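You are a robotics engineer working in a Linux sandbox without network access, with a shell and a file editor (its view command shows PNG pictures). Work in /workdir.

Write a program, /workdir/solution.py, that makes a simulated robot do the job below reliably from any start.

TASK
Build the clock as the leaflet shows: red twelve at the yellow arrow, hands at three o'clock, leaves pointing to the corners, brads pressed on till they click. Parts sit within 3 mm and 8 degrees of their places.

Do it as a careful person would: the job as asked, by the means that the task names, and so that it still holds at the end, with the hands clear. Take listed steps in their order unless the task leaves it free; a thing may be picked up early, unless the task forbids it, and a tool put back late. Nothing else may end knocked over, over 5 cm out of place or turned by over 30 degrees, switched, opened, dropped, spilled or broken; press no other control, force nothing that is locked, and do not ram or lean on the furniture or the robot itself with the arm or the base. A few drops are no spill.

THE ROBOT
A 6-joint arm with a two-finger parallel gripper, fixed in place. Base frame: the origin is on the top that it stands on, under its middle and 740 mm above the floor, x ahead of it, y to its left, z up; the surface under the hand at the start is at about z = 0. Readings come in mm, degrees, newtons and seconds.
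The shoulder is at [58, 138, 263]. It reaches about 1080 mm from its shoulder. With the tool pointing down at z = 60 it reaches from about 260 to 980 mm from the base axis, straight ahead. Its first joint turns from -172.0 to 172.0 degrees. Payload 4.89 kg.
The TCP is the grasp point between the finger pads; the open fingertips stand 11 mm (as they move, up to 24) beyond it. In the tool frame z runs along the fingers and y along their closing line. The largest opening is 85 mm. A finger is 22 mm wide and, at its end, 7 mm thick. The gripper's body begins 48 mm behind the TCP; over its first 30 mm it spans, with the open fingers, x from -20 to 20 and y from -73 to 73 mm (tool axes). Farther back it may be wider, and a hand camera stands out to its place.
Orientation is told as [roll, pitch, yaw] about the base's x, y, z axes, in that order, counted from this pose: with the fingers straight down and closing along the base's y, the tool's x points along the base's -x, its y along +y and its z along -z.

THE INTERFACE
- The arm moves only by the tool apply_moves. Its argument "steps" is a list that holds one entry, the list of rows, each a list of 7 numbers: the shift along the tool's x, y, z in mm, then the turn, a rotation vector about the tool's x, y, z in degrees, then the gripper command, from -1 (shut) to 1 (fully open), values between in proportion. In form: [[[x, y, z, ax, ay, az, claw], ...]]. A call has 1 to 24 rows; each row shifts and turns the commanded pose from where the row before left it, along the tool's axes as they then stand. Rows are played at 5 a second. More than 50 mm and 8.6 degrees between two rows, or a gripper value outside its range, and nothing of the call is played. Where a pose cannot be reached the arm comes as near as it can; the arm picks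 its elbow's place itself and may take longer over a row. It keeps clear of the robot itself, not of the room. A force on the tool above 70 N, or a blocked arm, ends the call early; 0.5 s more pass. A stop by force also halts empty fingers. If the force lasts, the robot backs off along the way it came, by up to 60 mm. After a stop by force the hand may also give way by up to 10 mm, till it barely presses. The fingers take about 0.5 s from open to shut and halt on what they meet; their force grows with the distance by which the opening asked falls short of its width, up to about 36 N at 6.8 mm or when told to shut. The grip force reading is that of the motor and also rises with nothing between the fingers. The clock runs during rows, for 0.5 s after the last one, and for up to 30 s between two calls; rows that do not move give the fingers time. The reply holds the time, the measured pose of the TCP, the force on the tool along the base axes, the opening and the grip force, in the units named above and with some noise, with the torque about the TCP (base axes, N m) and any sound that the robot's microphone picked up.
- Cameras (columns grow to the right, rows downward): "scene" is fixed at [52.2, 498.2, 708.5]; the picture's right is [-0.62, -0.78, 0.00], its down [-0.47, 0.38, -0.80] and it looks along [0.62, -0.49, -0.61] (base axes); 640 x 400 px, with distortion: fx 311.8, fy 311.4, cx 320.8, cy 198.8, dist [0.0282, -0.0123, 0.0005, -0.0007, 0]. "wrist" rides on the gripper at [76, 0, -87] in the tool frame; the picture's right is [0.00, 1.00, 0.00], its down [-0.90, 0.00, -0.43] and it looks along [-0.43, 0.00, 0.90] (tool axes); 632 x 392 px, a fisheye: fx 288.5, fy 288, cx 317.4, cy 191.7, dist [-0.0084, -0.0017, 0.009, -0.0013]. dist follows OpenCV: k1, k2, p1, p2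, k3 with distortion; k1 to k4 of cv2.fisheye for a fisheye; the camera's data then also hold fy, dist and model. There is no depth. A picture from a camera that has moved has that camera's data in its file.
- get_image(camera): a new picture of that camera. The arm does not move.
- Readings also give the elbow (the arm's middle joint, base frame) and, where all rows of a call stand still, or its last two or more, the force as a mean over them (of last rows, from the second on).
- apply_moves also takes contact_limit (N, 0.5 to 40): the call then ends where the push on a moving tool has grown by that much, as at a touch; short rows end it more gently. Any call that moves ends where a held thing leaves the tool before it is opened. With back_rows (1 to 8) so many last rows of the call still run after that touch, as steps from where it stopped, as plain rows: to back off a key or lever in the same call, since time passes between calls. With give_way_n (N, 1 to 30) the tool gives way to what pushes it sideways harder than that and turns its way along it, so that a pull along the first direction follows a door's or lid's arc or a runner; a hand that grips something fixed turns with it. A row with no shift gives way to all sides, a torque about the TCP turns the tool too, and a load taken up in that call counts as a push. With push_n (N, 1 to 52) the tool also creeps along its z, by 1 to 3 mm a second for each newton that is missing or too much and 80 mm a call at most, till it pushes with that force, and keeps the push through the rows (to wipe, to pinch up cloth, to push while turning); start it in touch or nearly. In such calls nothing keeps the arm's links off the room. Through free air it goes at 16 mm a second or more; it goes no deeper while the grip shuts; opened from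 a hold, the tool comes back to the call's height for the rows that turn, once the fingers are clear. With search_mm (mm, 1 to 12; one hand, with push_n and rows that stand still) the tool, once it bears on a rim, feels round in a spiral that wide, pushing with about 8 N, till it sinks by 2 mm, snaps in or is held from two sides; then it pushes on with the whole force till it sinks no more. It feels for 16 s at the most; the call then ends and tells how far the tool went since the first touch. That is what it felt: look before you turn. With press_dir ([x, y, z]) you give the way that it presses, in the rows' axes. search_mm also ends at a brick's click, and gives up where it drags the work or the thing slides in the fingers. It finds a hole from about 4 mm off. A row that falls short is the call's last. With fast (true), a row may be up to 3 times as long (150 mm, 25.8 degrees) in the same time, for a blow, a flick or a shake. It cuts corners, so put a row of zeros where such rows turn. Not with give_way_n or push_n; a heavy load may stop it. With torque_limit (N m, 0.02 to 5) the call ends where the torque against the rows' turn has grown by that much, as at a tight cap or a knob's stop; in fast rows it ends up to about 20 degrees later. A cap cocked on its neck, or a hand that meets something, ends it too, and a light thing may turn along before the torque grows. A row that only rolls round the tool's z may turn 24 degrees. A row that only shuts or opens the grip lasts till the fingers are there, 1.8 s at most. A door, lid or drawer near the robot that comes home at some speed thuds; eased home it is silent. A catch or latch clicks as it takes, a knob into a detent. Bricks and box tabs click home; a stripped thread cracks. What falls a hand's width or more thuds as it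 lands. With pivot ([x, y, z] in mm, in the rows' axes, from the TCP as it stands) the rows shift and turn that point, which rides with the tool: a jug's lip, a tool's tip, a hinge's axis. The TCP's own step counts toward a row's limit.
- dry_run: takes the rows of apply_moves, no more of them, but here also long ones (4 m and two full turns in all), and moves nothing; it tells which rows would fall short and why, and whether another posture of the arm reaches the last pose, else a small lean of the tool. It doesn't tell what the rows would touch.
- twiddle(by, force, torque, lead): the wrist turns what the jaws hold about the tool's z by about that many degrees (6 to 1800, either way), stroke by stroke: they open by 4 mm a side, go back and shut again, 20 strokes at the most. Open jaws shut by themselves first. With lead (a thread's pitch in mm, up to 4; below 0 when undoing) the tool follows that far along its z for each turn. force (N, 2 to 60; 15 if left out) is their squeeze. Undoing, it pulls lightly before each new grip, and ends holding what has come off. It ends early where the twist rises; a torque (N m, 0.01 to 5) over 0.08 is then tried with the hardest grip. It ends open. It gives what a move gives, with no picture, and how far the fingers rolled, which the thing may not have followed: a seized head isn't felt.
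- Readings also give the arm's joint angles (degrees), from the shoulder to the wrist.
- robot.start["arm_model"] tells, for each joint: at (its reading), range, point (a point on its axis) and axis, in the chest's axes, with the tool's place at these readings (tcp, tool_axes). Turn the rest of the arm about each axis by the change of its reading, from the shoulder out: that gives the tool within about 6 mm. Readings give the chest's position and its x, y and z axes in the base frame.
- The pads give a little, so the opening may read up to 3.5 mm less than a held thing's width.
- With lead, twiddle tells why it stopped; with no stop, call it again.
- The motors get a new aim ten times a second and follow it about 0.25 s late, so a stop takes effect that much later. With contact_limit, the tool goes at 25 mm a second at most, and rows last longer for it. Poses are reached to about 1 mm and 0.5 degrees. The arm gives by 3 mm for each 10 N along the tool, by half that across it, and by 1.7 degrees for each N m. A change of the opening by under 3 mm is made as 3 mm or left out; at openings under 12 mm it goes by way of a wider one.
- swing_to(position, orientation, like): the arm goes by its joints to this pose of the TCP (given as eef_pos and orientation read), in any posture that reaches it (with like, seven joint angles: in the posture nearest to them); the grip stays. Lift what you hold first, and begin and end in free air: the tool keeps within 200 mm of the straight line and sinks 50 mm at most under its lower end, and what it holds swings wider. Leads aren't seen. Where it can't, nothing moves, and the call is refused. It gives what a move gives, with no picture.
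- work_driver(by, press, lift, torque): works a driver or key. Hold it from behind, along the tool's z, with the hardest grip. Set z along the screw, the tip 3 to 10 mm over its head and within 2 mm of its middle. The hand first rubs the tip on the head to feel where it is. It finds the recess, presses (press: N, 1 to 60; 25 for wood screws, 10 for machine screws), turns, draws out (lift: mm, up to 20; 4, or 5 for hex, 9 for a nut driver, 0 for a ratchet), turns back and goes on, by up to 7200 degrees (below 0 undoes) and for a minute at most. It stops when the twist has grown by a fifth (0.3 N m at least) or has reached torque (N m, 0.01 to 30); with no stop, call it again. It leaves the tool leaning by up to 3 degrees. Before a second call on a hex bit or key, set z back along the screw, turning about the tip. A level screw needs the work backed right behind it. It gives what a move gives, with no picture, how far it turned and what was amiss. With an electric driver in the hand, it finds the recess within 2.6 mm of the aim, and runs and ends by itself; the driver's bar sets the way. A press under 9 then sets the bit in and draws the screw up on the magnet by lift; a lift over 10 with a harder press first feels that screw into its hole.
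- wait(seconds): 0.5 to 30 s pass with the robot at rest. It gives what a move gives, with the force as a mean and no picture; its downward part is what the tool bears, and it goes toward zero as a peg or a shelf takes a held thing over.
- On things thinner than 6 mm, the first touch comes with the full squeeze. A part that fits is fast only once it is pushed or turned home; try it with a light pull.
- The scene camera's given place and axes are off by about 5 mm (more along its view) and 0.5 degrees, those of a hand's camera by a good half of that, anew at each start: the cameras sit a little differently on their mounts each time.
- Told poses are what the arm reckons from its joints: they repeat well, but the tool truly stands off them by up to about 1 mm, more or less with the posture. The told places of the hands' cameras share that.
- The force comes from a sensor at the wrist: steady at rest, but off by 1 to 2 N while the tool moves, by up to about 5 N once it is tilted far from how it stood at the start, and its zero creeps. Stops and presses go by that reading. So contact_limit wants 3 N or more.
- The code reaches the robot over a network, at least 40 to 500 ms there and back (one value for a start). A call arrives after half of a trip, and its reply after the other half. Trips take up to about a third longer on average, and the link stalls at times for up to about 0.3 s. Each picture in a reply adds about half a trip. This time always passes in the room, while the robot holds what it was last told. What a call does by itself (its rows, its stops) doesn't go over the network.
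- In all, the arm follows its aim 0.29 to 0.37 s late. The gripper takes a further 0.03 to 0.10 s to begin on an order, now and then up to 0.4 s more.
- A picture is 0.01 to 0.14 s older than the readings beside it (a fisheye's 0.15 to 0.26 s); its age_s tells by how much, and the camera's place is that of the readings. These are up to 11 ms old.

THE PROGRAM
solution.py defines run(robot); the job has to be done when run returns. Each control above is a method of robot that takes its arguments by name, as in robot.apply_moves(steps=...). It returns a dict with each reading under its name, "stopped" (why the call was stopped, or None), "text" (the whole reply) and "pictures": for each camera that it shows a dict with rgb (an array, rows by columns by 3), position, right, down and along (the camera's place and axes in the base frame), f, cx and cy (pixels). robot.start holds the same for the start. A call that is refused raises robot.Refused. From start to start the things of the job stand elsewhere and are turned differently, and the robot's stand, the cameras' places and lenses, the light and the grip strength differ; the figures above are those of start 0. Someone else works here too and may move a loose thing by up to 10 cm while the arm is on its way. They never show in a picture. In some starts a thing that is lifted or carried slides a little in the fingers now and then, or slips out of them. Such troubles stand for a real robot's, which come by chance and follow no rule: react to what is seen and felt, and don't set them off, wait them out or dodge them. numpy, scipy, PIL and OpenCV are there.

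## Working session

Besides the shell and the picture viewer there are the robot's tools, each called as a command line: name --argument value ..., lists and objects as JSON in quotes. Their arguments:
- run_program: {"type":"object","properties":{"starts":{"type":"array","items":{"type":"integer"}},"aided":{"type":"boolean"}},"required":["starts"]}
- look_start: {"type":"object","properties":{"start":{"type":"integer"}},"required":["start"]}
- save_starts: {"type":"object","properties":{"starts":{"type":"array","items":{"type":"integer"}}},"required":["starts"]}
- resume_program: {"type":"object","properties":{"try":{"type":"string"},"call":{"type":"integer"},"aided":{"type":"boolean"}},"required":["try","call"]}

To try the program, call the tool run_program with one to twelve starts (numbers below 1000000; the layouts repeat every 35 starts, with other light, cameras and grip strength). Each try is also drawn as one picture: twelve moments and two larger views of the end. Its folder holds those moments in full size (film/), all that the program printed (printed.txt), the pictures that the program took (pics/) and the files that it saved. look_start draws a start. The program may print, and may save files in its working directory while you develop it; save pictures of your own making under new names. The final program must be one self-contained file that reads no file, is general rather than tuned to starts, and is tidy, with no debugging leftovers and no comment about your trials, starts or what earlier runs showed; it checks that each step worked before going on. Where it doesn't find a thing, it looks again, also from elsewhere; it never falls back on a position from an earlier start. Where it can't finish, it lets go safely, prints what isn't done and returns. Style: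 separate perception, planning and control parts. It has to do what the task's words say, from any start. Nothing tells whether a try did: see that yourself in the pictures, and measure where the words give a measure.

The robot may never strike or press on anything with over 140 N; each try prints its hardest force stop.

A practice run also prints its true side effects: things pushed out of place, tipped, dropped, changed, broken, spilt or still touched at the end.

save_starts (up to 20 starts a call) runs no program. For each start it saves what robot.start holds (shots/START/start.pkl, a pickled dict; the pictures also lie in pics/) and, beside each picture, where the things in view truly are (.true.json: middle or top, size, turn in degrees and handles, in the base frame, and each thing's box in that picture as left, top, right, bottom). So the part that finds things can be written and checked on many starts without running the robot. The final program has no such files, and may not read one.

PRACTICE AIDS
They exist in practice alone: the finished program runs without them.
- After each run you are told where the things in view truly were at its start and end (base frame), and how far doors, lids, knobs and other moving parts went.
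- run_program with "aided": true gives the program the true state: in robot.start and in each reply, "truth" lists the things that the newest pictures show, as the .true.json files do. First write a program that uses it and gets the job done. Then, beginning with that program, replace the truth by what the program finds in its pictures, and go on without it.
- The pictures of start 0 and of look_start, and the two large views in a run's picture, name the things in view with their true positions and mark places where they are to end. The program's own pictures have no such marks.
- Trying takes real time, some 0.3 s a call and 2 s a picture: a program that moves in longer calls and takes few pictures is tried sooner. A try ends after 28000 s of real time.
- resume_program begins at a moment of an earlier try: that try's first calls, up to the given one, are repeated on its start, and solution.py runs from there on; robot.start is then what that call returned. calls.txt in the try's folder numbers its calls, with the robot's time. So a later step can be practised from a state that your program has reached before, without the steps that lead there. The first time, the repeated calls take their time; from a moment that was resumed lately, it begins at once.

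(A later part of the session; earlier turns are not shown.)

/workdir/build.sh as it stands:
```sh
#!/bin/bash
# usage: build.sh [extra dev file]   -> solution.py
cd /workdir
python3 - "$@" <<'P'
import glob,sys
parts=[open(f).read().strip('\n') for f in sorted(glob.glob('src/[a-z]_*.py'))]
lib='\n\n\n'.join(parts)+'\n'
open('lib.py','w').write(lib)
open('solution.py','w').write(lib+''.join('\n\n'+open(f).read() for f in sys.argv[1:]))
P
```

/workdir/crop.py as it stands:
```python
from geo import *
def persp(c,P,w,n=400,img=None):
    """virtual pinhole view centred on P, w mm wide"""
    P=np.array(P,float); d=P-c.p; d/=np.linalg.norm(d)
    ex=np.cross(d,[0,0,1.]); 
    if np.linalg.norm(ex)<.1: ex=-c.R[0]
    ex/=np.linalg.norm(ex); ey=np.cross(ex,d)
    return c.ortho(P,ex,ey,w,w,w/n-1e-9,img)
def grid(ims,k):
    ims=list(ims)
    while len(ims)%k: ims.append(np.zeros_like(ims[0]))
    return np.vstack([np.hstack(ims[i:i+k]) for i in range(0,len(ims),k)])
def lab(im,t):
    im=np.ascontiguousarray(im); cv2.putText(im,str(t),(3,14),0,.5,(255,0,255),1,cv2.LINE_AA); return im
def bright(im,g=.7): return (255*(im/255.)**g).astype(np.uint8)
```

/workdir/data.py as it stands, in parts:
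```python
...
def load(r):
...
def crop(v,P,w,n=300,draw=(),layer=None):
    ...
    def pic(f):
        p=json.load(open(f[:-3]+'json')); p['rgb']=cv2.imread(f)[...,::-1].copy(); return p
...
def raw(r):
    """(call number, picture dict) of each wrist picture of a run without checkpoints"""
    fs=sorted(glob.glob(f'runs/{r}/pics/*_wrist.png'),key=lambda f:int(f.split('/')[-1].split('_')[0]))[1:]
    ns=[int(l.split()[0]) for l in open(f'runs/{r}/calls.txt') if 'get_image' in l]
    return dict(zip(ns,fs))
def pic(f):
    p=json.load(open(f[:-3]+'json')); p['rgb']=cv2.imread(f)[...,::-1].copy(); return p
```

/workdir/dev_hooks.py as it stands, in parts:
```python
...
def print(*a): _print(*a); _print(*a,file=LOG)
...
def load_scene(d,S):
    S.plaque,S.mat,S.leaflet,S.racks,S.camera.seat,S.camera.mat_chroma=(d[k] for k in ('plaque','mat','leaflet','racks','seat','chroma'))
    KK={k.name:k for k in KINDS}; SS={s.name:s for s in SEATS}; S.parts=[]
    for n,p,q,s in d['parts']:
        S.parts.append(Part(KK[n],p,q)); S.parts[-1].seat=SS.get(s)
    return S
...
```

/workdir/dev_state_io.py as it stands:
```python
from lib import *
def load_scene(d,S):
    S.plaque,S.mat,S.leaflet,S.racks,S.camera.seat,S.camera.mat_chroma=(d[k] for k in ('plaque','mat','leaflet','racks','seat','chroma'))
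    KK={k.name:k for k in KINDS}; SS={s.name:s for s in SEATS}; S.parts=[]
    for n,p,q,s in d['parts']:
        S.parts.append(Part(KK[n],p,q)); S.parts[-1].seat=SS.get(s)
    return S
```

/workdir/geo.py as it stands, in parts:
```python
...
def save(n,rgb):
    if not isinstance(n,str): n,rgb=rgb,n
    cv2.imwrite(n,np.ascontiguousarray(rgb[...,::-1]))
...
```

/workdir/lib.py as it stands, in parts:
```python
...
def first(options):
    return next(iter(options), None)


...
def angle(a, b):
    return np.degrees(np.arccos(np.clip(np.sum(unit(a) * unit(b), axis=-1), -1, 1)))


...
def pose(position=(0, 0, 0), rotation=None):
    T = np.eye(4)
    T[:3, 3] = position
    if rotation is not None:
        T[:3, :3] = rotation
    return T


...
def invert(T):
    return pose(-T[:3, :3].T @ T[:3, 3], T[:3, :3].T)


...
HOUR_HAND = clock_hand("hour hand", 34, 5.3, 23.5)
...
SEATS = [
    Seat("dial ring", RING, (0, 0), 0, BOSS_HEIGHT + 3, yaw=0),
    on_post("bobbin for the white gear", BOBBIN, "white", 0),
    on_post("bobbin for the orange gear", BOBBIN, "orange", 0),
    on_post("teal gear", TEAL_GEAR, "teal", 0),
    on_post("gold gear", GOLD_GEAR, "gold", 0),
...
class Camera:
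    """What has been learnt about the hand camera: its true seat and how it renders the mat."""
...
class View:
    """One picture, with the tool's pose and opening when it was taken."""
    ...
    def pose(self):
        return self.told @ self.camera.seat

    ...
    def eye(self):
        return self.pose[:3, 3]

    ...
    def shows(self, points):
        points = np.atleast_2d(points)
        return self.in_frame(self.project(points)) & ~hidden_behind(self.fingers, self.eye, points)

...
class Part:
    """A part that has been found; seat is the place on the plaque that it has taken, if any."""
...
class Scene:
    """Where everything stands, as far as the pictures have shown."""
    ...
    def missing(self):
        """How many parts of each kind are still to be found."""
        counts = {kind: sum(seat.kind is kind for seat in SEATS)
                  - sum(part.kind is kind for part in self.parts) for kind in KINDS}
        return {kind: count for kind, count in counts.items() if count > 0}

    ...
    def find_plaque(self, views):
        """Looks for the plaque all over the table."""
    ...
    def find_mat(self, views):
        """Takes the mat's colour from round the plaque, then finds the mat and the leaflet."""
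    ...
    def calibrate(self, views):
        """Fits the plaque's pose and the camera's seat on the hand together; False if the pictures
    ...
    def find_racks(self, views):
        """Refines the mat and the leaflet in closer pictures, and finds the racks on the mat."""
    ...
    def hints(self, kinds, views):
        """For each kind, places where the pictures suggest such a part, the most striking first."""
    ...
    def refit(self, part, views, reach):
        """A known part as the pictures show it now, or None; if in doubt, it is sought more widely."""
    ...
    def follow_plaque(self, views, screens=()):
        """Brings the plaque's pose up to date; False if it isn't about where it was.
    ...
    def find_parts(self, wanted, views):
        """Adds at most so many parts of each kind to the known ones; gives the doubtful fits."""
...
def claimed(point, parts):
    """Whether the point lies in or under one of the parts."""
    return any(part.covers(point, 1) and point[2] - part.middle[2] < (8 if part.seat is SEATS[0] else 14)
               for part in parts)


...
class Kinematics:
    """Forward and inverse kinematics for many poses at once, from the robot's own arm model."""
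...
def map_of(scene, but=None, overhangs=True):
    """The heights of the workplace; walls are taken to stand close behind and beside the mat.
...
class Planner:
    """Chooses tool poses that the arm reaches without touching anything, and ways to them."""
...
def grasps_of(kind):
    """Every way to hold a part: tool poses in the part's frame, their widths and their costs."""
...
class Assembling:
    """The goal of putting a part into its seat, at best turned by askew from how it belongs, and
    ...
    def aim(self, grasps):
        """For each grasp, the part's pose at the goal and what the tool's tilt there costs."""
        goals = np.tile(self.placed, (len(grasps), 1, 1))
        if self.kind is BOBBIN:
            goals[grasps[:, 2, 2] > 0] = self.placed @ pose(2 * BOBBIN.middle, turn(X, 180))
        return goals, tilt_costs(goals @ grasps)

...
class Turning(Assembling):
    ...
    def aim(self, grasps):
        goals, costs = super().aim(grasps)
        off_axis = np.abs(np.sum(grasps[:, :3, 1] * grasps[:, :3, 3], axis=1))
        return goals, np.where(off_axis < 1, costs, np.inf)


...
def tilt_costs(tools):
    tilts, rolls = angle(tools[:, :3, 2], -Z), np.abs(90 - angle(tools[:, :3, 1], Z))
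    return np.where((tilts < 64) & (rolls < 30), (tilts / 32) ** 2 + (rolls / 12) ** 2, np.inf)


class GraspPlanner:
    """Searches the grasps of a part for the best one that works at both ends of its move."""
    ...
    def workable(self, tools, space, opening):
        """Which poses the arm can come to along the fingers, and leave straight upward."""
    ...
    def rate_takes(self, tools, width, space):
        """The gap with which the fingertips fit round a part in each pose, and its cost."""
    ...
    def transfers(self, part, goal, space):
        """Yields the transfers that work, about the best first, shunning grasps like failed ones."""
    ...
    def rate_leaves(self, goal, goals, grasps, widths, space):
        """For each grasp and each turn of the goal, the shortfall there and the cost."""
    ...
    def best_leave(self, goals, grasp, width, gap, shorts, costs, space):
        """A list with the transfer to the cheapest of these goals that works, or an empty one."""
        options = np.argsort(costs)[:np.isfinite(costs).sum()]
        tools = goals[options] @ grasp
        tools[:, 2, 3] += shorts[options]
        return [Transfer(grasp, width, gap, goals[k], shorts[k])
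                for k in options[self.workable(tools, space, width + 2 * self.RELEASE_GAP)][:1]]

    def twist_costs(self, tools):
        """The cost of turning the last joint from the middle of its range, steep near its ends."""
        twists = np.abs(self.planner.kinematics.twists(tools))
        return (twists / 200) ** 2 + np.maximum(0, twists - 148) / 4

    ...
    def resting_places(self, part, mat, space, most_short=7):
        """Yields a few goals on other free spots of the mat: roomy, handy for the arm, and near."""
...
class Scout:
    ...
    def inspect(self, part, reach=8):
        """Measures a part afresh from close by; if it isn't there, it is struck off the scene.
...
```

```bash
cd /workdir && cat >> data.py <<'EOF'
def mount():
    C,L=pickle.load(open('runs/059_start115/ck.pkl','rb'))
    f0=sorted(glob.glob('runs/059_start115/pics/*_wrist.png'),key=lambda f:int(f.split('/')[-1].split('_')[0]))[1]
    return invert(L[0][1])@View(Camera(),pic(f0),np.eye(4),85).told
def tidy_run(r):
    """scene as found at the start of a run without checkpoints, and its views by call"""
    R=raw(r); S=Scene(); M=mount()
    class Lazy(dict):
        def __missing__(self,n):
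            p=pic(R[n]); self[n]=View(S.camera,p,View(S.camera,p,np.eye(4),85).told@invert(M),85); return self[n]
    V=Lazy(); V.numbers=list(R); f=f'runs/{r}/scene0.pkl'
    if not os.path.exists(f):
        vs=[V[n] for n in V.numbers[:27]]
        S.find_plaque(vs[:3]); S.find_mat(vs[:3]); print('cal',S.calibrate(vs[3:10])); S.find_racks(vs[3:]); S.find_parts(S.missing(),vs[10:])
        pickle.dump(dict(plaque=S.plaque,mat=S.mat,leaflet=S.leaflet,racks=S.racks,seat=S.camera.seat,chroma=S.camera.mat_chroma,parts=[(p.kind.name,p.pose,p.quality,None) for p in S.parts]),open(f,'wb'))
    load_scene(pickle.load(open(f,'rb')),S); return S,V
def seat_first(S,n):
    for seat in SEATS[:n]:
        p=first(p for p in S.parts if p.kind is seat.kind and p.seat is None)
        if p is None: p=Part(seat.kind,None,1); S.parts.append(p)
        p.pose,p.seat=S.plaque@seat.pose,seat
def start_of():
    C,L=pickle.load(open('runs/059_start115/ck.pkl','rb')); return C[max(C)]['start']
EOF
./build.sh; cat > t_d.py <<'EOF'
import lib; lib.note=lambda *a:None
from data import *
print(mount())
S,V=tidy_run('060_start219'); seat_first(S,7)
print(S.plaque, S.missing())
p=[p for p in S.parts if p.kind is HOUR_HAND][0]
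p.pose=pose((725,247,12))
vs=[V[330],V[333]]
s=S.refit(p,vs,18); print(s.pose,s.quality,s.tilt)
save('v/a.png',grid([crop(v,s.middle,80,400,d) for v in vs for d in ((),[(HOUR_HAND,s.pose)])],4)) if 0 else None
import inspect,crop as cr; print(inspect.getsource(cr))
EOF
OMP_NUM_THREADS=1 python3 t_d.py
```

```text
[[ -0.97   0.24   0.11 -11.97]
 [ -0.26  -0.87  -0.42  69.7 ]
 [  0.    -0.43   0.9  -86.62]
 [  0.     0.     0.     1.  ]]Traceback (most recent call last):
  File "/workdir/t_d.py", line 4, in <module>
    S,V=tidy_run('060_start219'); seat_first(S,7)
        ~~~~~~~~^^^^^^^^^^^^^^^^
  File "/workdir/data.py", line 82, in tidy_run
    S.find_plaque(vs[:3]); S.find_mat(vs[:3]); print('cal',S.calibrate(vs[3:10])); S.find_racks(vs[3:]); S.find_parts(S.missing(),vs[10:])
                           ~~~~~~~~~~^^^^^^^^
  File "/workdir/lib.py", line 1038, in find_mat
    margin = apply(self.plaque, margin[(np.abs(margin[:, :2]) > (150, 115)).any(axis=1)])
  File "/workdir/lib.py", line 76, in apply
    return np.asarray(points, float) @ T[:3, :3].T + T[:3, 3]
                                       ~^^^^^^^^
TypeError: 'NoneType' object is not subscriptable
```

```bash
cd /workdir && python3 - <<'EOF'
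s=open('data.py').read()
s=s.replace("""key=lambda f:int(f.split('/')[-1].split('_')[0]))[1]
    return invert(L[0][1])@View(Camera()""","""key=lambda f:int(f.split('/')[-1].split('_')[0]))[-1]
    return invert(L[-1][1])@View(Camera()""")
open('data.py','w').write(s)
EOF
OMP_NUM_THREADS=1 python3 t_d.py
```

```text
[[ -0.    -0.9   -0.43  75.73]
 [  1.    -0.     0.    -0.1 ]
 [ -0.    -0.43   0.9  -86.7 ]
 [  0.     0.     0.     1.  ]]
cal True
[[ -0.71   0.71  -0.   512.31]
 [ -0.71  -0.71  -0.   122.91]
 [ -0.    -0.     1.    27.98]
 [  0.     0.     0.     1.  ]] {}
[[  0.09   1.     0.01 711.68]
 [  1.    -0.08  -0.03 239.08]
 [ -0.03   0.01  -1.    16.82]
 [  0.     0.     0.     1.  ]] 1.3393724065499506 177.94126946207655
from geo import *
def persp(c,P,w,n=400,img=None):
    """virtual pinhole view centred on P, w mm wide"""
    P=np.array(P,float); d=P-c.p; d/=np.linalg.norm(d)
    ex=np.cross(d,[0,0,1.]); 
    if np.linalg.norm(ex)<.1: ex=-c.R[0]
    ex/=np.linalg.norm(ex); ey=np.cross(ex,d)
    return c.ortho(P,ex,ey,w,w,w/n-1e-9,img)
def grid(ims,k):
    ims=list(ims)
    while len(ims)%k: ims.append(np.zeros_like(ims[0]))
    return np.vstack([np.hstack(ims[i:i+k]) for i in range(0,len(ims),k)])
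def lab(im,t):
    im=np.ascontiguousarray(im); cv2.putText(im,str(t),(3,14),0,.5,(255,0,255),1,cv2.LINE_AA); return im
def bright(im,g=.7): return (255*(im/255.)**g).astype(np.uint8)
```

```bash
cd /workdir && grep -n "def save" -A3 geo.py; cat > t_d.py <<'EOF'
import lib; lib.note=lambda *a:None
from data import *
S,V=tidy_run('060_start219'); seat_first(S,7)
p=[p for p in S.parts if p.kind is HOUR_HAND][0]
p.pose=pose((725,247,12))
vs=[V[330],V[333]]
s=S.refit(p,vs,18); print(s.pose,s.quality,s.tilt); p.pose=s.pose
G=GraspPlanner(Planner(Kinematics(start_of()))); sp=map_of(S,p); kind=p.kind
print('seat',first(G.transfers(p,Assembling(SEATS[7],S.plaque),sp)))
for g in G.resting_places(p,S.mat,sp):
    grasps,w,c=grasps_of(kind); c=c+tilt_costs(p.pose@grasps); ok=np.isfinite(c); goals,gc=g.aim(grasps[ok]); tl=angle(goals[:,:3,2],Z)
    gaps,ex=G.rate_takes(p.pose@grasps[ok].astype(float),14,sp)
    print(g.spot,ok.sum(),(tl<100).sum(),np.isfinite(ex).sum(),(np.isfinite(ex)&(tl<100)).sum(),'max take tilt',angle((p.pose@grasps[ok])[np.isfinite(ex),:3,2],-Z).max(),len(g.sides))
    for t in itertools.islice(G.transfers(p,g,sp),4):
        print('   ',angle((p.pose@t.grasp)[:3,2],-Z),angle((t.goal@t.grasp)[:3,2],-Z),'goal tilt',angle(t.goal[:3,2],Z),'blade z',t.goal[2,1],t.short)
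    tot=c[ok]+gc+ex
    for lo,hi in ((0,90),(90,100),(100,130),(130,170),(170,181)):
        m=(tl>=lo)&(tl<hi)
        if m.any(): k=np.flatnonzero(m)[tot[m].argmin()]; print('  tilt',lo,hi,'n',np.isfinite(tot[m]).sum(),tot[k],c[ok][k],gc[k],ex[k], 'rank',(tot<tot[k]).sum())
EOF
OMP_NUM_THREADS=1 python3 t_d.py
```

```text
47:def save(n,rgb):
48-    if not isinstance(n,str): n,rgb=rgb,n
49-    cv2.imwrite(n,np.ascontiguousarray(rgb[...,::-1]))
50-def tri(rays):
[[  0.09   1.     0.01 711.68]
 [  1.    -0.08  -0.03 239.08]
 [ -0.03   0.01  -1.    16.82]
 [  0.     0.     0.     1.  ]] 1.3393724065499506 177.94126946207655
seat None
[767.6  229.86   8.  ] 9566 5596 693 63 max take tilt 40.7936583761587 7
    2.058730537902047 0.00011459347208369784 goal tilt 179.9998854065279 blade z 3.0349906615656504e-12 0.0
    2.05873053785654 0.00011459347208369784 goal tilt 179.9998854065279 blade z 3.1420536745346835e-12 0.0
    2.058730537815636 0.00011459347208369784 goal tilt 179.9998854065279 blade z 3.0349906615656504e-12 0.0
    2.058730537902047 0.00011459347208369784 goal tilt 179.9998854065279 blade z 3.0349906615656504e-12 0.0
  tilt 0 90 n 47 27.802317060976694 5.718983984096222 19.58333307688047 2.5 rank 0
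  tilt 90 100 n 16 28.43586011688604 4.352526943131625 23.583333173754415 0.5 rank 1
  tilt 100 130 n 49 32.17373531974334 3.6459570075234375 28.0277783122199 0.5 rank 38
  tilt 130 170 n 87 36.76245735148177 2.484679573703993 33.77777777777778 0.5 rank 154
  tilt 170 181 n 494 35.10078110534724 0.8230033275694563 33.77777777777778 0.5 rank 81
[595.78 333.82   8.  ] 9566 5596 693 63 max take tilt 40.7936583761587 19
    2.058730537902047 0.00011459347208369784 goal tilt 179.9998854065279 blade z 3.0349906615656504e-12 0.0
    2.05873053785654 0.00011459347208369784 goal tilt 179.9998854065279 blade z 3.1420536745346835e-12 0.0
    2.058730537815636 0.00011459347208369784 goal tilt 179.9998854065279 blade z 3.0349906615656504e-12 0.0
    2.058730537902047 0.00011459347208369784 goal tilt 179.9998854065279 blade z 3.0349906615656504e-12 0.0
  tilt 0 90 n 47 27.802317060976694 5.718983984096222 19.58333307688047 2.5 rank 0
  tilt 90 100 n 16 28.43586011688604 4.352526943131625 23.583333173754415 0.5 rank 1
  tilt 100 130 n 49 32.17373531974334 3.6459570075234375 28.0277783122199 0.5 rank 38
  tilt 130 170 n 87 36.76245735148177 2.484679573703993 33.77777777777778 0.5 rank 154
  tilt 170 181 n 494 35.10078110534724 0.8230033275694563 33.77777777777778 0.5 rank 81
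[813.57 297.03   8.  ] 9566 5596 693 63 max take tilt 40.7936583761587 5
    2.058730537902047 0.00011459347208369784 goal tilt 179.9998854065279 blade z 3.0349906615656504e-12 0.0
    2.05873053785654 0.00011459347208369784 goal tilt 179.9998854065279 blade z 3.1420536745346835e-12 0.0
    2.058730537815636 0.00011459347208369784 goal tilt 179.9998854065279 blade z 3.0349906615656504e-12 0.0
    2.058730537902047 0.00011459347208369784 goal tilt 179.9998854065279 blade z 3.0349906615656504e-12 0.0
  tilt 0 90 n 47 27.802317060976694 5.718983984096222 19.58333307688047 2.5 rank 0
  tilt 90 100 n 16 28.43586011688604 4.352526943131625 23.583333173754415 0.5 rank 1
  tilt 100 130 n 49 32.17373531974334 3.6459570075234375 28.0277783122199 0.5 rank 38
  tilt 130 170 n 87 36.76245735148177 2.484679573703993 33.77777777777778 0.5 rank 154
  tilt 170 181 n 494 35.10078110534724 0.8230033275694563 33.77777777777778 0.5 rank 81
```

```bash
cd /workdir && cat > t_d.py <<'EOF'
import lib; lib.note=lambda *a:None
from data import *
S,V=tidy_run('060_start219'); seat_first(S,7)
p=[p for p in S.parts if p.kind is HOUR_HAND][0]
p.pose=pose((725,247,12))
vs=[V[330],V[333]]
s=S.refit(p,vs,18); print(s.pose,s.quality,s.tilt); p.pose=s.pose
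G=GraspPlanner(Planner(Kinematics(start_of()))); sp=map_of(S,p); kind=p.kind
g=first(G.resting_places(p,S.mat,sp))
grasps,w,c=grasps_of(kind); c=c+tilt_costs(p.pose@grasps); ok=np.isfinite(c); gr=grasps[ok].astype(float); goals,gc=g.aim(gr); tl=angle(goals[:,:3,2],Z)
gaps,ex=G.rate_takes(p.pose@gr,14,sp)
m=np.flatnonzero(np.isfinite(ex)&(tl<100))
takes=p.pose@gr[m]
wk=G.workable(takes,sp,25)
sh,tot=G.rate_leaves(g,goals[m],gr[m],np.full(len(m),14),sp)
for i in range(len(m)):
    print(takes[i,:3,2],'x',takes[i,:3,0],wk[i],round(tl[m[i]]),'bladez',goals[m[i],2,1].round(2),sh[i].min().round(1),tot[i].min().round(1),G.twist_costs(takes[i:i+1]), len(G.best_leave(g.turns@goals[m[i]],gr[m[i]],14,3,sh[i],tot[i],sp)))
EOF
OMP_NUM_THREADS=1 python3 t_d.py
```

```text
[[  0.09   1.     0.01 711.68]
 [  1.    -0.08  -0.03 239.08]
 [ -0.03   0.01  -1.    16.82]
 [  0.     0.     0.     1.  ]] 1.3393724065499506 177.94126946207655
[-0.39 -0.1  -0.91] x [-0.9  -0.15  0.4 ] True 96 bladez 0.96 10.3 inf [0.] 0
[-0.4   0.   -0.92] x [-0.91  0.09  0.39] True 96 bladez 0.99 10.3 inf [0.] 0
[-0.37  0.11 -0.92] x [-0.86  0.32  0.39] True 96 bladez 0.96 10.3 inf [0.02] 0
[-0.48 -0.12 -0.87] x [-0.86 -0.14  0.5 ] True 90 bladez 0.97 10.7 inf [0.] 0
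[-0.49  0.01 -0.87] x [-0.87  0.09  0.49] True 90 bladez 1.0 10.7 inf [0.] 0
[-0.46  0.14 -0.88] x [-0.82  0.31  0.48] True 90 bladez 0.97 10.7 inf [0.02] 0
[-0.57 -0.13 -0.81] x [-0.8  -0.12  0.58] True 84 bladez 0.96 10.3 inf [0.] 0
[-0.58  0.02 -0.82] x [-0.81  0.09  0.58] True 84 bladez 0.99 10.3 inf [0.] 0
[-0.54  0.17 -0.82] x [-0.77  0.29  0.57] True 84 bladez 0.96 10.3 inf [0.02] 0
[-0.62  0.2  -0.76] x [-0.71  0.28  0.65] False 78 bladez 0.94 9.9 inf [0.01] 0
[ 0.59  0.08 -0.81] x [-0.79 -0.16 -0.59] False 84 bladez -0.96 0.0 0.0 [0.] 1
[ 0.59 -0.08 -0.8 ] x [-0.8   0.05 -0.6 ] True 84 bladez -0.99 0.0 0.0 [0.01] 1
[ 0.56 -0.23 -0.8 ] x [-0.75  0.25 -0.6 ] True 84 bladez -0.96 0.0 0.0 [0.03] 1
[ 0.5   0.06 -0.86] x [-0.85 -0.17 -0.5 ] True 90 bladez -0.97 0.0 0.0 [0.] 1
[ 0.51 -0.07 -0.86] x [-0.86  0.06 -0.51] True 90 bladez -1.0 0.0 0.0 [0.01] 1
[ 0.48 -0.2  -0.85] x [-0.81  0.28 -0.52] True 90 bladez -0.97 0.0 0.0 [0.03] 1
[ 0.41 -0.07 -0.91] x [-0.91  0.06 -0.42] True 96 bladez -0.99 0.0 0.0 [0.01] 1
[ 0.41 -0.07 -0.91] x [ 0.91 -0.06  0.42] True 96 bladez -0.99 0.0 0.3 [4.5] 0
[-0.36 -0.2  -0.91] x [-0.83 -0.37  0.41] True 96 bladez 0.86 10.3 inf [0.] 0
[-0.39 -0.1  -0.91] x [-0.9  -0.15  0.4 ] True 96 bladez 0.96 10.3 inf [0.] 0
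[-0.4   0.   -0.92] x [-0.91  0.09  0.39] True 96 bladez 0.99 10.3 inf [0.] 0
[-0.37  0.11 -0.92] x [-0.86  0.32  0.39] True 96 bladez 0.96 10.3 inf [0.02] 0
[-0.32  0.2  -0.92] x [-0.75  0.54  0.38] True 96 bladez 0.86 10.3 inf [0.04] 0
[ 0.5   0.06 -0.86] x [0.85 0.17 0.5 ] False 90 bladez -0.97 0.0 0.3 [8.53] 0
[ 0.51 -0.07 -0.86] x [ 0.86 -0.06  0.51] True 90 bladez -1.0 0.0 0.3 [4.35] 0
[ 0.48 -0.2  -0.85] x [ 0.81 -0.28  0.52] True 90 bladez -0.97 0.0 0.3 [0.52] 0
[-0.44 -0.24 -0.86] x [-0.79 -0.35  0.5 ] True 90 bladez 0.87 10.7 inf [0.] 0
[-0.48 -0.12 -0.87] x [-0.86 -0.14  0.5 ] True 90 bladez 0.97 10.7 inf [0.] 0
[-0.49  0.01 -0.87] x [-0.87  0.09  0.49] True 90 bladez 1.0 10.7 inf [0.] 0
[-0.46  0.14 -0.88] x [-0.82  0.31  0.48] True 90 bladez 0.97 10.7 inf [0.02] 0
[-0.4   0.26 -0.88] x [-0.72  0.51  0.48] True 90 bladez 0.87 10.7 inf [0.04] 0
[ 0.59  0.08 -0.81] x [0.79 0.16 0.59] False 84 bladez -0.96 0.0 0.3 [8.47] 0
[ 0.59 -0.08 -0.8 ] x [ 0.8  -0.05  0.6 ] True 84 bladez -0.99 0.0 0.3 [4.2] 0
[ 0.56 -0.23 -0.8 ] x [ 0.75 -0.25  0.6 ] True 84 bladez -0.96 0.0 0.3 [0.52] 0
[-0.52 -0.28 -0.81] x [-0.74 -0.32  0.59] True 84 bladez 0.86 10.3 inf [0.] 0
[-0.57 -0.13 -0.81] x [-0.8  -0.12  0.58] True 84 bladez 0.96 10.3 inf [0.] 0
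[-0.58  0.02 -0.82] x [-0.81  0.09  0.58] True 84 bladez 0.99 10.3 inf [0.] 0
[-0.54  0.17 -0.82] x [-0.77  0.29  0.57] True 84 bladez 0.96 10.3 inf [0.02] 0
[-0.47  0.31 -0.83] x [-0.67  0.48  0.56] True 84 bladez 0.86 10.3 inf [0.03] 0
[-0.62  0.2  -0.76] x [-0.71  0.28  0.65] False 78 bladez 0.94 9.9 inf [0.01] 0
[-0.62  0.2  -0.76] x [ 0.71 -0.28 -0.65] False 78 bladez 0.94 9.9 inf [2.54] 0
[-0.52 -0.28 -0.81] x [ 0.74  0.32 -0.59] False 84 bladez 0.86 10.3 inf [5.69] 0
[-0.57 -0.13 -0.81] x [ 0.8   0.12 -0.58] False 84 bladez 0.96 10.3 inf [8.74] 0
[-0.58  0.02 -0.82] x [ 0.81 -0.09 -0.58] False 84 bladez 0.99 10.3 inf [5.57] 0
[-0.54  0.17 -0.82] x [ 0.77 -0.29 -0.57] True 84 bladez 0.96 10.3 inf [2.4] 0
[-0.47  0.31 -0.83] x [ 0.67 -0.48 -0.56] True 84 bladez 0.86 10.3 inf [0.51] 0
[ 0.59  0.08 -0.81] x [-0.79 -0.16 -0.59] False 84 bladez -0.96 0.0 0.0 [0.] 1
[ 0.59 -0.08 -0.8 ] x [-0.8   0.05 -0.6 ] True 84 bladez -0.99 0.0 0.0 [0.01] 1
[ 0.56 -0.23 -0.8 ] x [-0.75  0.25 -0.6 ] True 84 bladez -0.96 0.0 0.0 [0.03] 1
[-0.44 -0.24 -0.86] x [ 0.79  0.35 -0.5 ] False 90 bladez 0.87 10.7 inf [5.57] 0
[-0.48 -0.12 -0.87] x [ 0.86  0.14 -0.5 ] False 90 bladez 0.97 10.7 inf [8.77] 0
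[-0.49  0.01 -0.87] x [ 0.87 -0.09 -0.49] False 90 bladez 1.0 10.7 inf [5.5] 0
[-0.46  0.14 -0.88] x [ 0.82 -0.31 -0.48] True 90 bladez 0.97 10.7 inf [2.23] 0
[-0.4   0.26 -0.88] x [ 0.72 -0.51 -0.48] True 90 bladez 0.87 10.7 inf [0.5] 0
[ 0.5   0.06 -0.86] x [-0.85 -0.17 -0.5 ] True 90 bladez -0.97 0.0 0.0 [0.] 1
[ 0.51 -0.07 -0.86] x [-0.86  0.06 -0.51] True 90 bladez -1.0 0.0 0.0 [0.01] 1
[ 0.48 -0.2  -0.85] x [-0.81  0.28 -0.52] True 90 bladez -0.97 0.0 0.0 [0.03] 1
[-0.36 -0.2  -0.91] x [ 0.83  0.37 -0.41] False 96 bladez 0.86 10.3 inf [5.44] 0
[-0.39 -0.1  -0.91] x [ 0.9   0.15 -0.4 ] False 96 bladez 0.96 10.3 inf [8.79] 0
[-0.4   0.   -0.92] x [ 0.91 -0.09 -0.39] True 96 bladez 0.99 10.3 inf [5.42] 0
[-0.37  0.11 -0.92] x [ 0.86 -0.32 -0.39] True 96 bladez 0.96 10.3 inf [2.04] 0
[-0.32  0.2  -0.92] x [ 0.75 -0.54 -0.38] True 96 bladez 0.86 10.3 inf [0.49] 0
[ 0.41 -0.07 -0.91] x [-0.91  0.06 -0.42] True 96 bladez -0.99 0.0 0.0 [0.01] 1
```

```bash
cd /workdir && cat > t_e.py <<'EOF'
import lib; lib.note=lambda *a:None
from data import *
S,V=tidy_run('060_start212'); seat_first(S,7)
print([n for n in V.numbers if 270<n<420])
S.parts=[p for p in S.parts if p.kind is not HOUR_HAND]
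T=np.array([470,147,41.])
ns=[n for n in V.numbers if 280<n<330 and V[n].shows(T)[0]]
print(S.follow_plaque([V[ns[0]]]),S.plaque)
ims=[]
for n in ns[:6]:
    ims+=[lab(crop(V[n],T,110,330),n),crop(V[n],T,110,330,layer=['black'])]
save('v/a.png',grid(ims,4))
for n in ns[:6]:
    h=S.hints([HOUR_HAND],[V[n]])[HOUR_HAND]
    print(n,len(h),[(i,p.round(),claimed(p,S.parts)) for i,p in enumerate(h) if np.linalg.norm(p-T)<35])
EOF
OMP_NUM_THREADS=1 python3 t_e.py
```

```text
cal False
[273, 282, 291, 294, 297, 300, 303, 306, 309, 312, 315, 318, 321, 324, 327, 330, 333, 336, 339, 342, 345, 348, 351, 354, 357, 360, 363, 366, 369, 378, 383, 387, 390, 393, 396, 399, 407, 416, 419]
True [[ -0.71   0.7    0.   448.33]
 [ -0.7   -0.71  -0.    49.9 ]
 [ -0.    -0.     1.    27.93]
 [  0.     0.     0.     1.  ]]
291 67 [(6, array([490., 138.,  37.]), False), (7, array([467., 145.,  37.]), True), (9, array([468., 167.,  37.]), True), (13, array([457., 156.,  37.]), True), (18, array([477., 129.,  37.]), False), (31, array([495., 164.,  37.]), True), (39, array([450., 171.,  37.]), False)]
294 33 [(2, array([465., 169.,  37.]), True), (3, array([491., 129.,  37.]), True), (5, array([464., 144.,  37.]), True), (8, array([490., 144.,  37.]), True), (11, array([500., 160.,  37.]), False)]
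297 61 [(4, array([486., 135.,  37.]), False), (8, array([469., 140.,  37.]), True), (18, array([470., 162.,  37.]), True), (19, array([479., 151.,  37.]), True)]
309 41 [(4, array([472., 143.,  37.]), True), (6, array([485., 132.,  37.]), False), (8, array([499., 146.,  37.]), False), (12, array([481., 157.,  37.]), True), (14, array([471., 113.,  37.]), False), (20, array([472., 169.,  37.]), True), (24, array([461., 158.,  37.]), True)]
312 41 [(0, array([492., 123.,  37.]), True), (6, array([487., 150.,  37.]), True), (11, array([471., 150.,  37.]), True), (18, array([500., 155.,  37.]), False), (20, array([475., 116.,  37.]), False), (33, array([472., 181.,  37.]), True), (40, array([458., 179.,  37.]), False)]
318 58 [(2, array([462., 138.,  37.]), True), (3, array([489., 138.,  37.]), True), (4, array([471., 123.,  37.]), False), (5, array([488., 154.,  37.]), True), (39, array([471., 154.,  37.]), True)]
```

View /workdir/v/a.png

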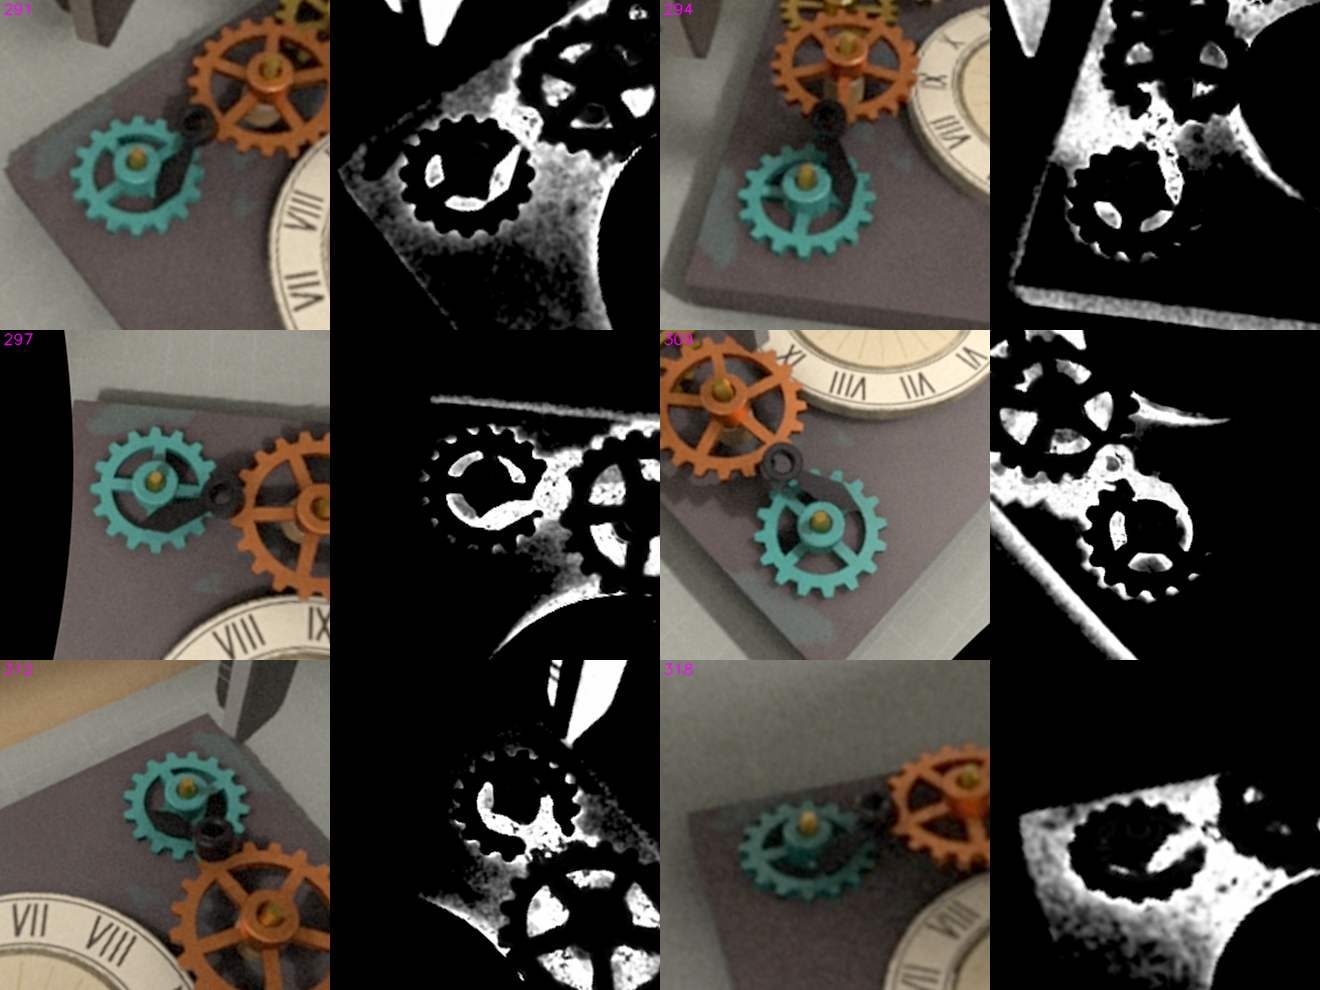

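```bash
cd /workdir && cat dev_drop.py; grep -l DROPPED runs/*/log.txt | tr '\n' ' '; echo; for f in $(grep -L DROPPED runs/*/log.txt); do if grep -q "slipped out" $f; then echo "## $f $(grep -E 'BUILT|FAILED' $f | cut -c1-70)"; grep -B12 "slipped out" $f | grep -E "left the tool|slipped out" | cut -c1-130; fi; done | tail -120
```

```text
def run(robot):
    robot,arm,P,S=setup(robot); scout=Scout(arm,P,S); B=Builder(scout)
    scout.find_workplace(); rng=np.random.default_rng(int(S.plaque[0,3]*100)); out=[]
    arm.play(arm.still(1)); checkpoint('begin',S,arm)
    brads=[p for p in S.parts if p.kind is BRAD]; gone=[]
    for k,p in enumerate(brads):
        try:
            space=map_of(S,p)
            tr=first(t for g in B.grasps.resting_places(p,S.mat,space) for t in B.grasps.transfers(p,g,space))
            hold=B.take(p,tr); goal=tr.goal.copy()
            if k in (1,3): goal[:3,3]=apply(S.plaque,(rng.uniform(-90,90),rng.uniform(-60,60),0))
            tool=shifted(goal,rng.uniform(35,60)*Z)@hold.grasp
            tool=tool@pose(rotation=turn(Y,rng.choice([-45,-30,30,45])))
            if not scout.travel(tool,space,9): log('no travel')
            spot=apply(arm.tool,20*Z); S.parts.remove(p); B.hold=None
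            arm.set_opening(40); arm.play(arm.still(8))
            far=scout.look_round(np.array([*spot[:2],MAT_TOP]),230,35)
            known=[q.middle for q in S.parts if q.kind is BRAD]+gone
            T=[t for t in Dev.truth if t['name'].startswith('silver') and all(np.linalg.norm(t['centre']-q)>8 for q in known)]
            target=np.array(T[0]['centre'] if T else [*spot[:2],S.floor_at(spot)[0]+8],float); near=[]
            for az in (0,90,180,270):
                near+=scout.look_at(target,139,map_of(S),14,-Z+0.8*turn(Z,az)@X)
                T=[t for t in Dev.truth if t['name'].startswith('silver') and all(np.linalg.norm(t['centre']-q)>8 for q in known)] or T
                if T: target=np.array(T[0]['centre'],float)
            gone.append(target); log('drop',k,spot,T[:1])
            out.append(dict(spot=spot,truth=T[:1],far=[v.number for v in far],near=[v.number for v in near]))
            arm.play(arm.still(1)); checkpoint('drop',S,arm); out[-1]['ck']=Dev.calls
            pickle.dump(out,open('drops.pkl','wb'))
        except Trouble as t: log(t)
runs/052_start76/log.txt runs/053_start76/log.txt 
## runs/026_start1/log.txt FAILED the lower leaves could not be put in place
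   #110  [616.3, 189.1, 53.5] F [1.4, -0.8, -0.1] op 0.0 29.7 {'stopped in row 1': 'the held thing left the tool; the commanded po
teal gear: the part has slipped out of the fingers
## runs/030_start0/log.txt FAILED the dial ring does not sit as it should
   #720  [665.7, 291.6, 94.4] F [1.7, -0.1, 0.9] op 10.9 0.1 {'stopped in row 5': 'the held thing left the tool; the commanded pos
lower leaves: the part has slipped out of the fingers
## runs/031_start4/log.txt FAILED the brad of the teal gear could not be put in place
   #157  [821.9, 207.4, 99.4] F [-0.1, -0.1, 0.5] op 0.0 27.3 {'stopped in row 5': 'the held thing left the tool; the commanded po
white gear: the part has slipped out of the fingers
## runs/031_start9/log.txt FAILED the lower leaves could not be put in place
   #350  [515.1, 121.7, 114.9] F [-0.2, 0.6, 0.4] op 0.0 23.2 {'stopped in row 7': 'the held thing left the tool; the commanded po
brad of the hands: the part has slipped out of the fingers
## runs/038_start7/log.txt 
   #1452  [320.6, 41.9, 53.2] F [0.8, -0.3, 1.7] op 38.0 0.0 {'stopped in row 3': 'the held thing left the tool; the commanded pos
   #1453  [320.9, 42.2, 53.4] F [1.9, -0.4, 2.8] op 34.4 0.5 {'stopped in row 4': 'the held thing left the tool; the commanded pos
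   #1454  [321.1, 42.1, 53.6] F [0.7, 0.1, 2.1] op 32.8 10.2 {'stopped in row 4': 'the held thing left the tool; the commanded pos
   #1455  [321.0, 42.4, 68.5] F [0.8, 0.0, 0.4] op 31.6 0.0 {'stopped in row 2': 'the held thing left the tool; the commanded pose
lower leaves: the part has slipped out of the fingers
## runs/040_start13/log.txt FAILED the minute hand could not be put in place
   #258  [594.6, 245.3, 80.4] F [0.0, 0.8, -0.5] op 0.0 15.5 {'stopped in row 6': 'the held thing left the tool; the commanded pos
minute hand: the part has slipped out of the fingers
   #417  [629.6, 235.9, 63.8] F [-0.5, -0.7, -0.6] op 0.0 16.6 {'stopped in row 10': 'the held thing left the tool; the commanded 
minute hand: the part has slipped out of the fingers
## runs/040_start16/log.txt BUILT
brad of the orange gear: the part has slipped out of the fingers
## runs/045_start13/log.txt BUILT
   #1212  [353.6, 81.9, 106.4] F [-0.3, 0.4, 0.0] op 32.3 0.2 {'stopped in row 21': 'the held thing left the tool; the commanded p
lower leaves: the part has slipped out of the fingers
## runs/046_start20/log.txt BUILT
   #619  [212.6, -259.3, 37.4] F [-0.1, -1.3, 1.1] op 38.4 2.6 {'stopped in row 4': 'the held thing left the tool; the commanded p
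   #620  [212.6, -259.2, 37.4] F [0.1, -0.9, 1.8] op 36.0 9.5 {'stopped in row 4': 'the held thing left the tool; the commanded po
   #623  [351.3, -57.0, 114.5] F [-0.4, -1.1, 1.5] op 33.6 0.1 {'stopped in row 12': 'the held thing left the tool; the commanded 
lower leaves: the part has slipped out of the fingers
   #665  [591.4, 264.8, 31.8] F [0.7, -2.2, 0.7] op 34.1 2.4 {'stopped in row 4': 'the held thing left the tool; the commanded pos
   #666  [591.3, 265.1, 41.9] F [0.2, -2.2, 1.2] op 33.1 0.0 {'stopped in row 1': 'the held thing left the tool; the commanded pos
lower leaves: the part has slipped out of the fingers
   #688  [589.8, 269.7, 31.8] F [0.9, -1.2, 2.2] op 34.1 2.4 {'stopped in row 4': 'the held thing left the tool; the commanded pos
   #689  [589.6, 269.9, 42.8] F [-0.1, -1.5, 0.9] op 34.3 0.1 {'stopped in row 1': 'the held thing left the tool; the commanded po
lower leaves: the part has slipped out of the fingers
## runs/046_start21/log.txt FAILED the lower leaves could not be put in place
lower leaves: the part has slipped out of the fingers
   #915  [578.2, 226.8, 32.2] F [1.1, 1.0, 2.2] op 36.4 0.2 {'stopped in row 4': 'the held thing left the tool; the commanded pose
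   #916  [578.3, 226.9, 32.2] F [1.0, 1.1, 2.3] op 34.8 0.4 {'stopped in row 4': 'the held thing left the tool; the commanded pose
   #917  [578.3, 226.9, 32.2] F [0.9, 1.0, 2.5] op 32.0 6.2 {'stopped in row 4': 'the held thing left the tool; the commanded pose
   #918  [578.2, 226.4, 42.5] F [1.3, 0.6, 2.8] op 29.6 0.3 {'stopped in row 1': 'the held thing left the tool; the commanded pose
lower leaves: the part has slipped out of the fingers
## runs/048_start23/log.txt BUILT
   #549  [88.9, -262.9, 50.4] F [-1.5, -0.2, 3.3] op 40.0 0.7 {'stopped in row 4': 'the held thing left the tool; the commanded po
   #550  [89.2, -262.5, 50.9] F [-1.1, -0.6, 1.6] op 34.4 0.2 {'stopped in row 4': 'the held thing left the tool; the commanded po
   #551  [89.0, -263.1, 51.0] F [-0.4, -1.6, 2.8] op 32.4 3.1 {'stopped in row 4': 'the held thing left the tool; the commanded po
   #552  [89.0, -263.2, 74.8] F [-1.1, -0.3, 1.4] op 30.8 0.1 {'stopped in row 3': 'the held thing left the tool; the commanded po
upper leaves: the part has slipped out of the fingers
## runs/049_start30/log.txt BUILT
   #270  [577.7, 229.0, 96.8] F [-0.1, 0.0, 0.8] op 0.0 20.7 {'stopped in row 5': 'the held thing left the tool; the commanded pos
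hour hand: the part has slipped out of the fingers
   #624  [544.1, 277.8, 90.0] F [0.7, 0.9, -1.8] op 31.9 0.1 {'stopped in row 5': 'the held thing left the tool; the commanded pos
lower leaves: the part has slipped out of the fingers
## runs/049_start33/log.txt BUILT
   #588  [315.8, 18.4, 53.5] F [-0.7, 3.3, 2.1] op 33.1 1.2 {'stopped in row 4': 'the held thing left the tool; the commanded pose
lower leaves: the part has slipped out of the fingers
## runs/050_start63/log.txt BUILT
   #695  [206.7, -287.8, 50.2] F [0.6, -0.1, -0.4] op 32.8 0.1 {'stopped in row 1': 'the held thing left the tool; the commanded p
lower leaves: the part has slipped out of the fingers
## runs/050_start76/log.txt BUILT
upper leaves: the part has slipped out of the fingers
## runs/050_start85/log.txt FAILED the brad of the hands could not be put in place
brad of the hands: the part has slipped out of the fingers
## runs/054_start106/log.txt BUILT
   #703  [299.9, 8.8, 48.8] F [0.2, 0.9, 1.4] op 36.0 0.0 {'stopped in row 4': 'the held thing left the tool; the commanded pose i
   #704  [300.0, 8.9, 48.6] F [0.6, 2.7, 3.1] op 31.8 2.2 {'stopped in row 4': 'the held thing left the tool; the commanded pose i
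   #705  [299.6, 9.3, 69.0] F [0.3, 0.7, 1.1] op 31.1 0.1 {'stopped in row 2': 'the held thing left the tool; the commanded pose i
lower leaves: the part has slipped out of the fingers
## runs/054_start108/log.txt FAILED the lower leaves could not be put in place
   #582  [188.0, -189.9, 51.8] F [-0.8, -1.0, 0.5] op 34.8 0.1 {'stopped in row 4': 'the held thing left the tool; the commanded p
   #583  [188.5, -189.8, 51.8] F [-0.9, -0.7, -0.2] op 29.9 1.0 {'stopped in row 4': 'the held thing left the tool; the commanded 
lower leaves: the part has slipped out of the fingers
## runs/054_start110/log.txt BUILT
   #208  [600.3, 88.9, 101.9] F [0.7, 0.8, -1.7] op 0.0 28.5 {'stopped in row 4': 'the held thing left the tool; the commanded pos
gold gear: the part has slipped out of the fingers
## runs/055_start110/log.txt BUILT
   #95  [398.4, -64.2, 98.3] F [0.6, 0.8, -0.8] op 0.0 27.9 {'stopped in row 6': 'the held thing left the tool; the commanded pose
dial ring: the part has slipped out of the fingers
## runs/055_start114/log.txt BUILT
brad of the white gear: the part has slipped out of the fingers
## runs/055_start115/log.txt FAILED no loose dial ring is to be found
   #437  [711.1, -465.3, 95.7] F [0.7, -0.5, 1.9] op 0.0 25.8 {'stopped in row 5': 'the held thing left the tool; the commanded po
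dial ring: the part has slipped out of the fingers
## runs/055_start116/log.txt FAILED the yellow flower could not be put in place
   #333  [649.9, 305.3, 44.6] F [0.2, 0.0, -0.7] op 0.0 24.1 {'stopped in row 1': 'the held thing left the tool; the commanded pos
minute hand: the part has slipped out of the fingers
## runs/057_start115/log.txt FAILED the hour hand does not sit as it should
   #101  [474.6, -319.3, 115.7] F [0.0, 0.1, 0.6] op 0.0 22.7 {'stopped in row 9': 'the held thing left the tool; the commanded po
dial ring: the part has slipped out of the fingers
   #305  [638.2, -310.1, 109.2] F [0.3, 0.7, 0.7] op 0.0 25.5 {'stopped in row 8': 'the held thing left the tool; the commanded po
white gear: the part has slipped out of the fingers
   #431  [627.9, -255.4, 90.3] F [0.2, -0.1, 0.9] op 0.0 24.5 {'stopped in row 17': 'the held thing left the tool; the commanded p
minute hand: the part has slipped out of the fingers
   #707  [215.9, -330.8, 94.7] F [-4.3, -0.5, 0.1] op 27.0 0.0 {'stopped in row 18': 'the held thing left the tool; the commanded 
yellow flower: the part has slipped out of the fingers
## runs/057_start124/log.txt BUILT
   #126  [449.7, 54.0, 91.7] F [-0.1, 0.2, -0.7] op 0.0 16.2 {'stopped in row 5': 'the held thing left the tool; the commanded pos
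dial ring: the part has slipped out of the fingers
   #381  [635.1, 276.8, 87.2] F [0.2, 0.5, -0.3] op 0.0 15.1 {'stopped in row 14': 'the held thing left the tool; the commanded po
minute hand: the part has slipped out of the fingers
```

```bash
cd /workdir && sed -n 1,60p runs/060_start212/calls.txt | grep -c get_image; cat > t_e.py <<'EOF'
import lib; lib.note=lambda *a:None
from data import *
S,V=tidy_run('060_start212')
print([(n,V[n].eye.round()) for n in V.numbers[:40]])
EOF
OMP_NUM_THREADS=1 python3 t_e.py; cat runs/060_start212/printed.txt
```

```text
19
[(4, array([359., 171., 421.])), (7, array([399., -62., 422.])), (10, array([ 281., -264.,  423.])), (13, array([479., 122., 190.])), (16, array([430., 206., 172.])), (19, array([385.,  92., 225.])), (22, array([397.,  -3., 190.])), (25, array([ 466., -105.,  173.])), (28, array([494., -11., 189.])), (31, array([ 182., -113.,  245.])), (34, array([280.,  42., 240.])), (37, array([451., 211., 240.])), (40, array([601., 359., 240.])), (43, array([761., 323., 240.])), (46, array([656., 220., 240.])), (49, array([549., 113., 241.])), (52, array([380., -55., 241.])), (55, array([ 273., -163.,  240.])), (58, array([ 168., -268.,  241.])), (61, array([ 269., -370.,  241.])), (64, array([ 360., -279.,  240.])), (67, array([ 449., -170.,  237.])), (70, array([555., -63., 237.])), (73, array([661.,  42., 236.])), (76, array([772., 130., 239.])), (79, array([864., 221., 242.])), (87, array([368., -86., 153.])), (93, array([530.,  21., 203.])), (96, array([528.,  21., 160.])), (101, array([527.,  21., 178.])), (106, array([797., 262., 140.])), (109, array([692., 276., 138.])), (117, array([666., 211., 152.])), (124, array([455.,  62., 204.])), (127, array([455.,  62., 183.])), (132, array([455.,  62., 176.])), (136, array([661.,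 192., 137.])), (139, array([724., 109., 138.])), (147, array([648., 174., 153.])), (153, array([426., 116., 204.]))]
hour hand: the part has slipped out of the fingers
hour hand: the part does not seem to lie as it did
hour hand: the part has slipped out of the fingers
hour hand: there is no way to grip the part
hour hand: there is no way to grip the part
hour hand: there is no way to grip the part
hour hand: the part does not seem to lie as it did
hour hand: there is no way to grip the part
hour hand: there is no way to grip the part
hour hand: there is no way to grip the part
Not finished: the hour hand could not be put in place. Still to be put in place: hour hand, minute hand, brad of the teal gear, brad of the gold gear, brad of the white gear, brad of the orange gear, brad of the hands, blue flower, upper red flower, yellow flower, lower red flower, upper leaves, lower leaves.
```

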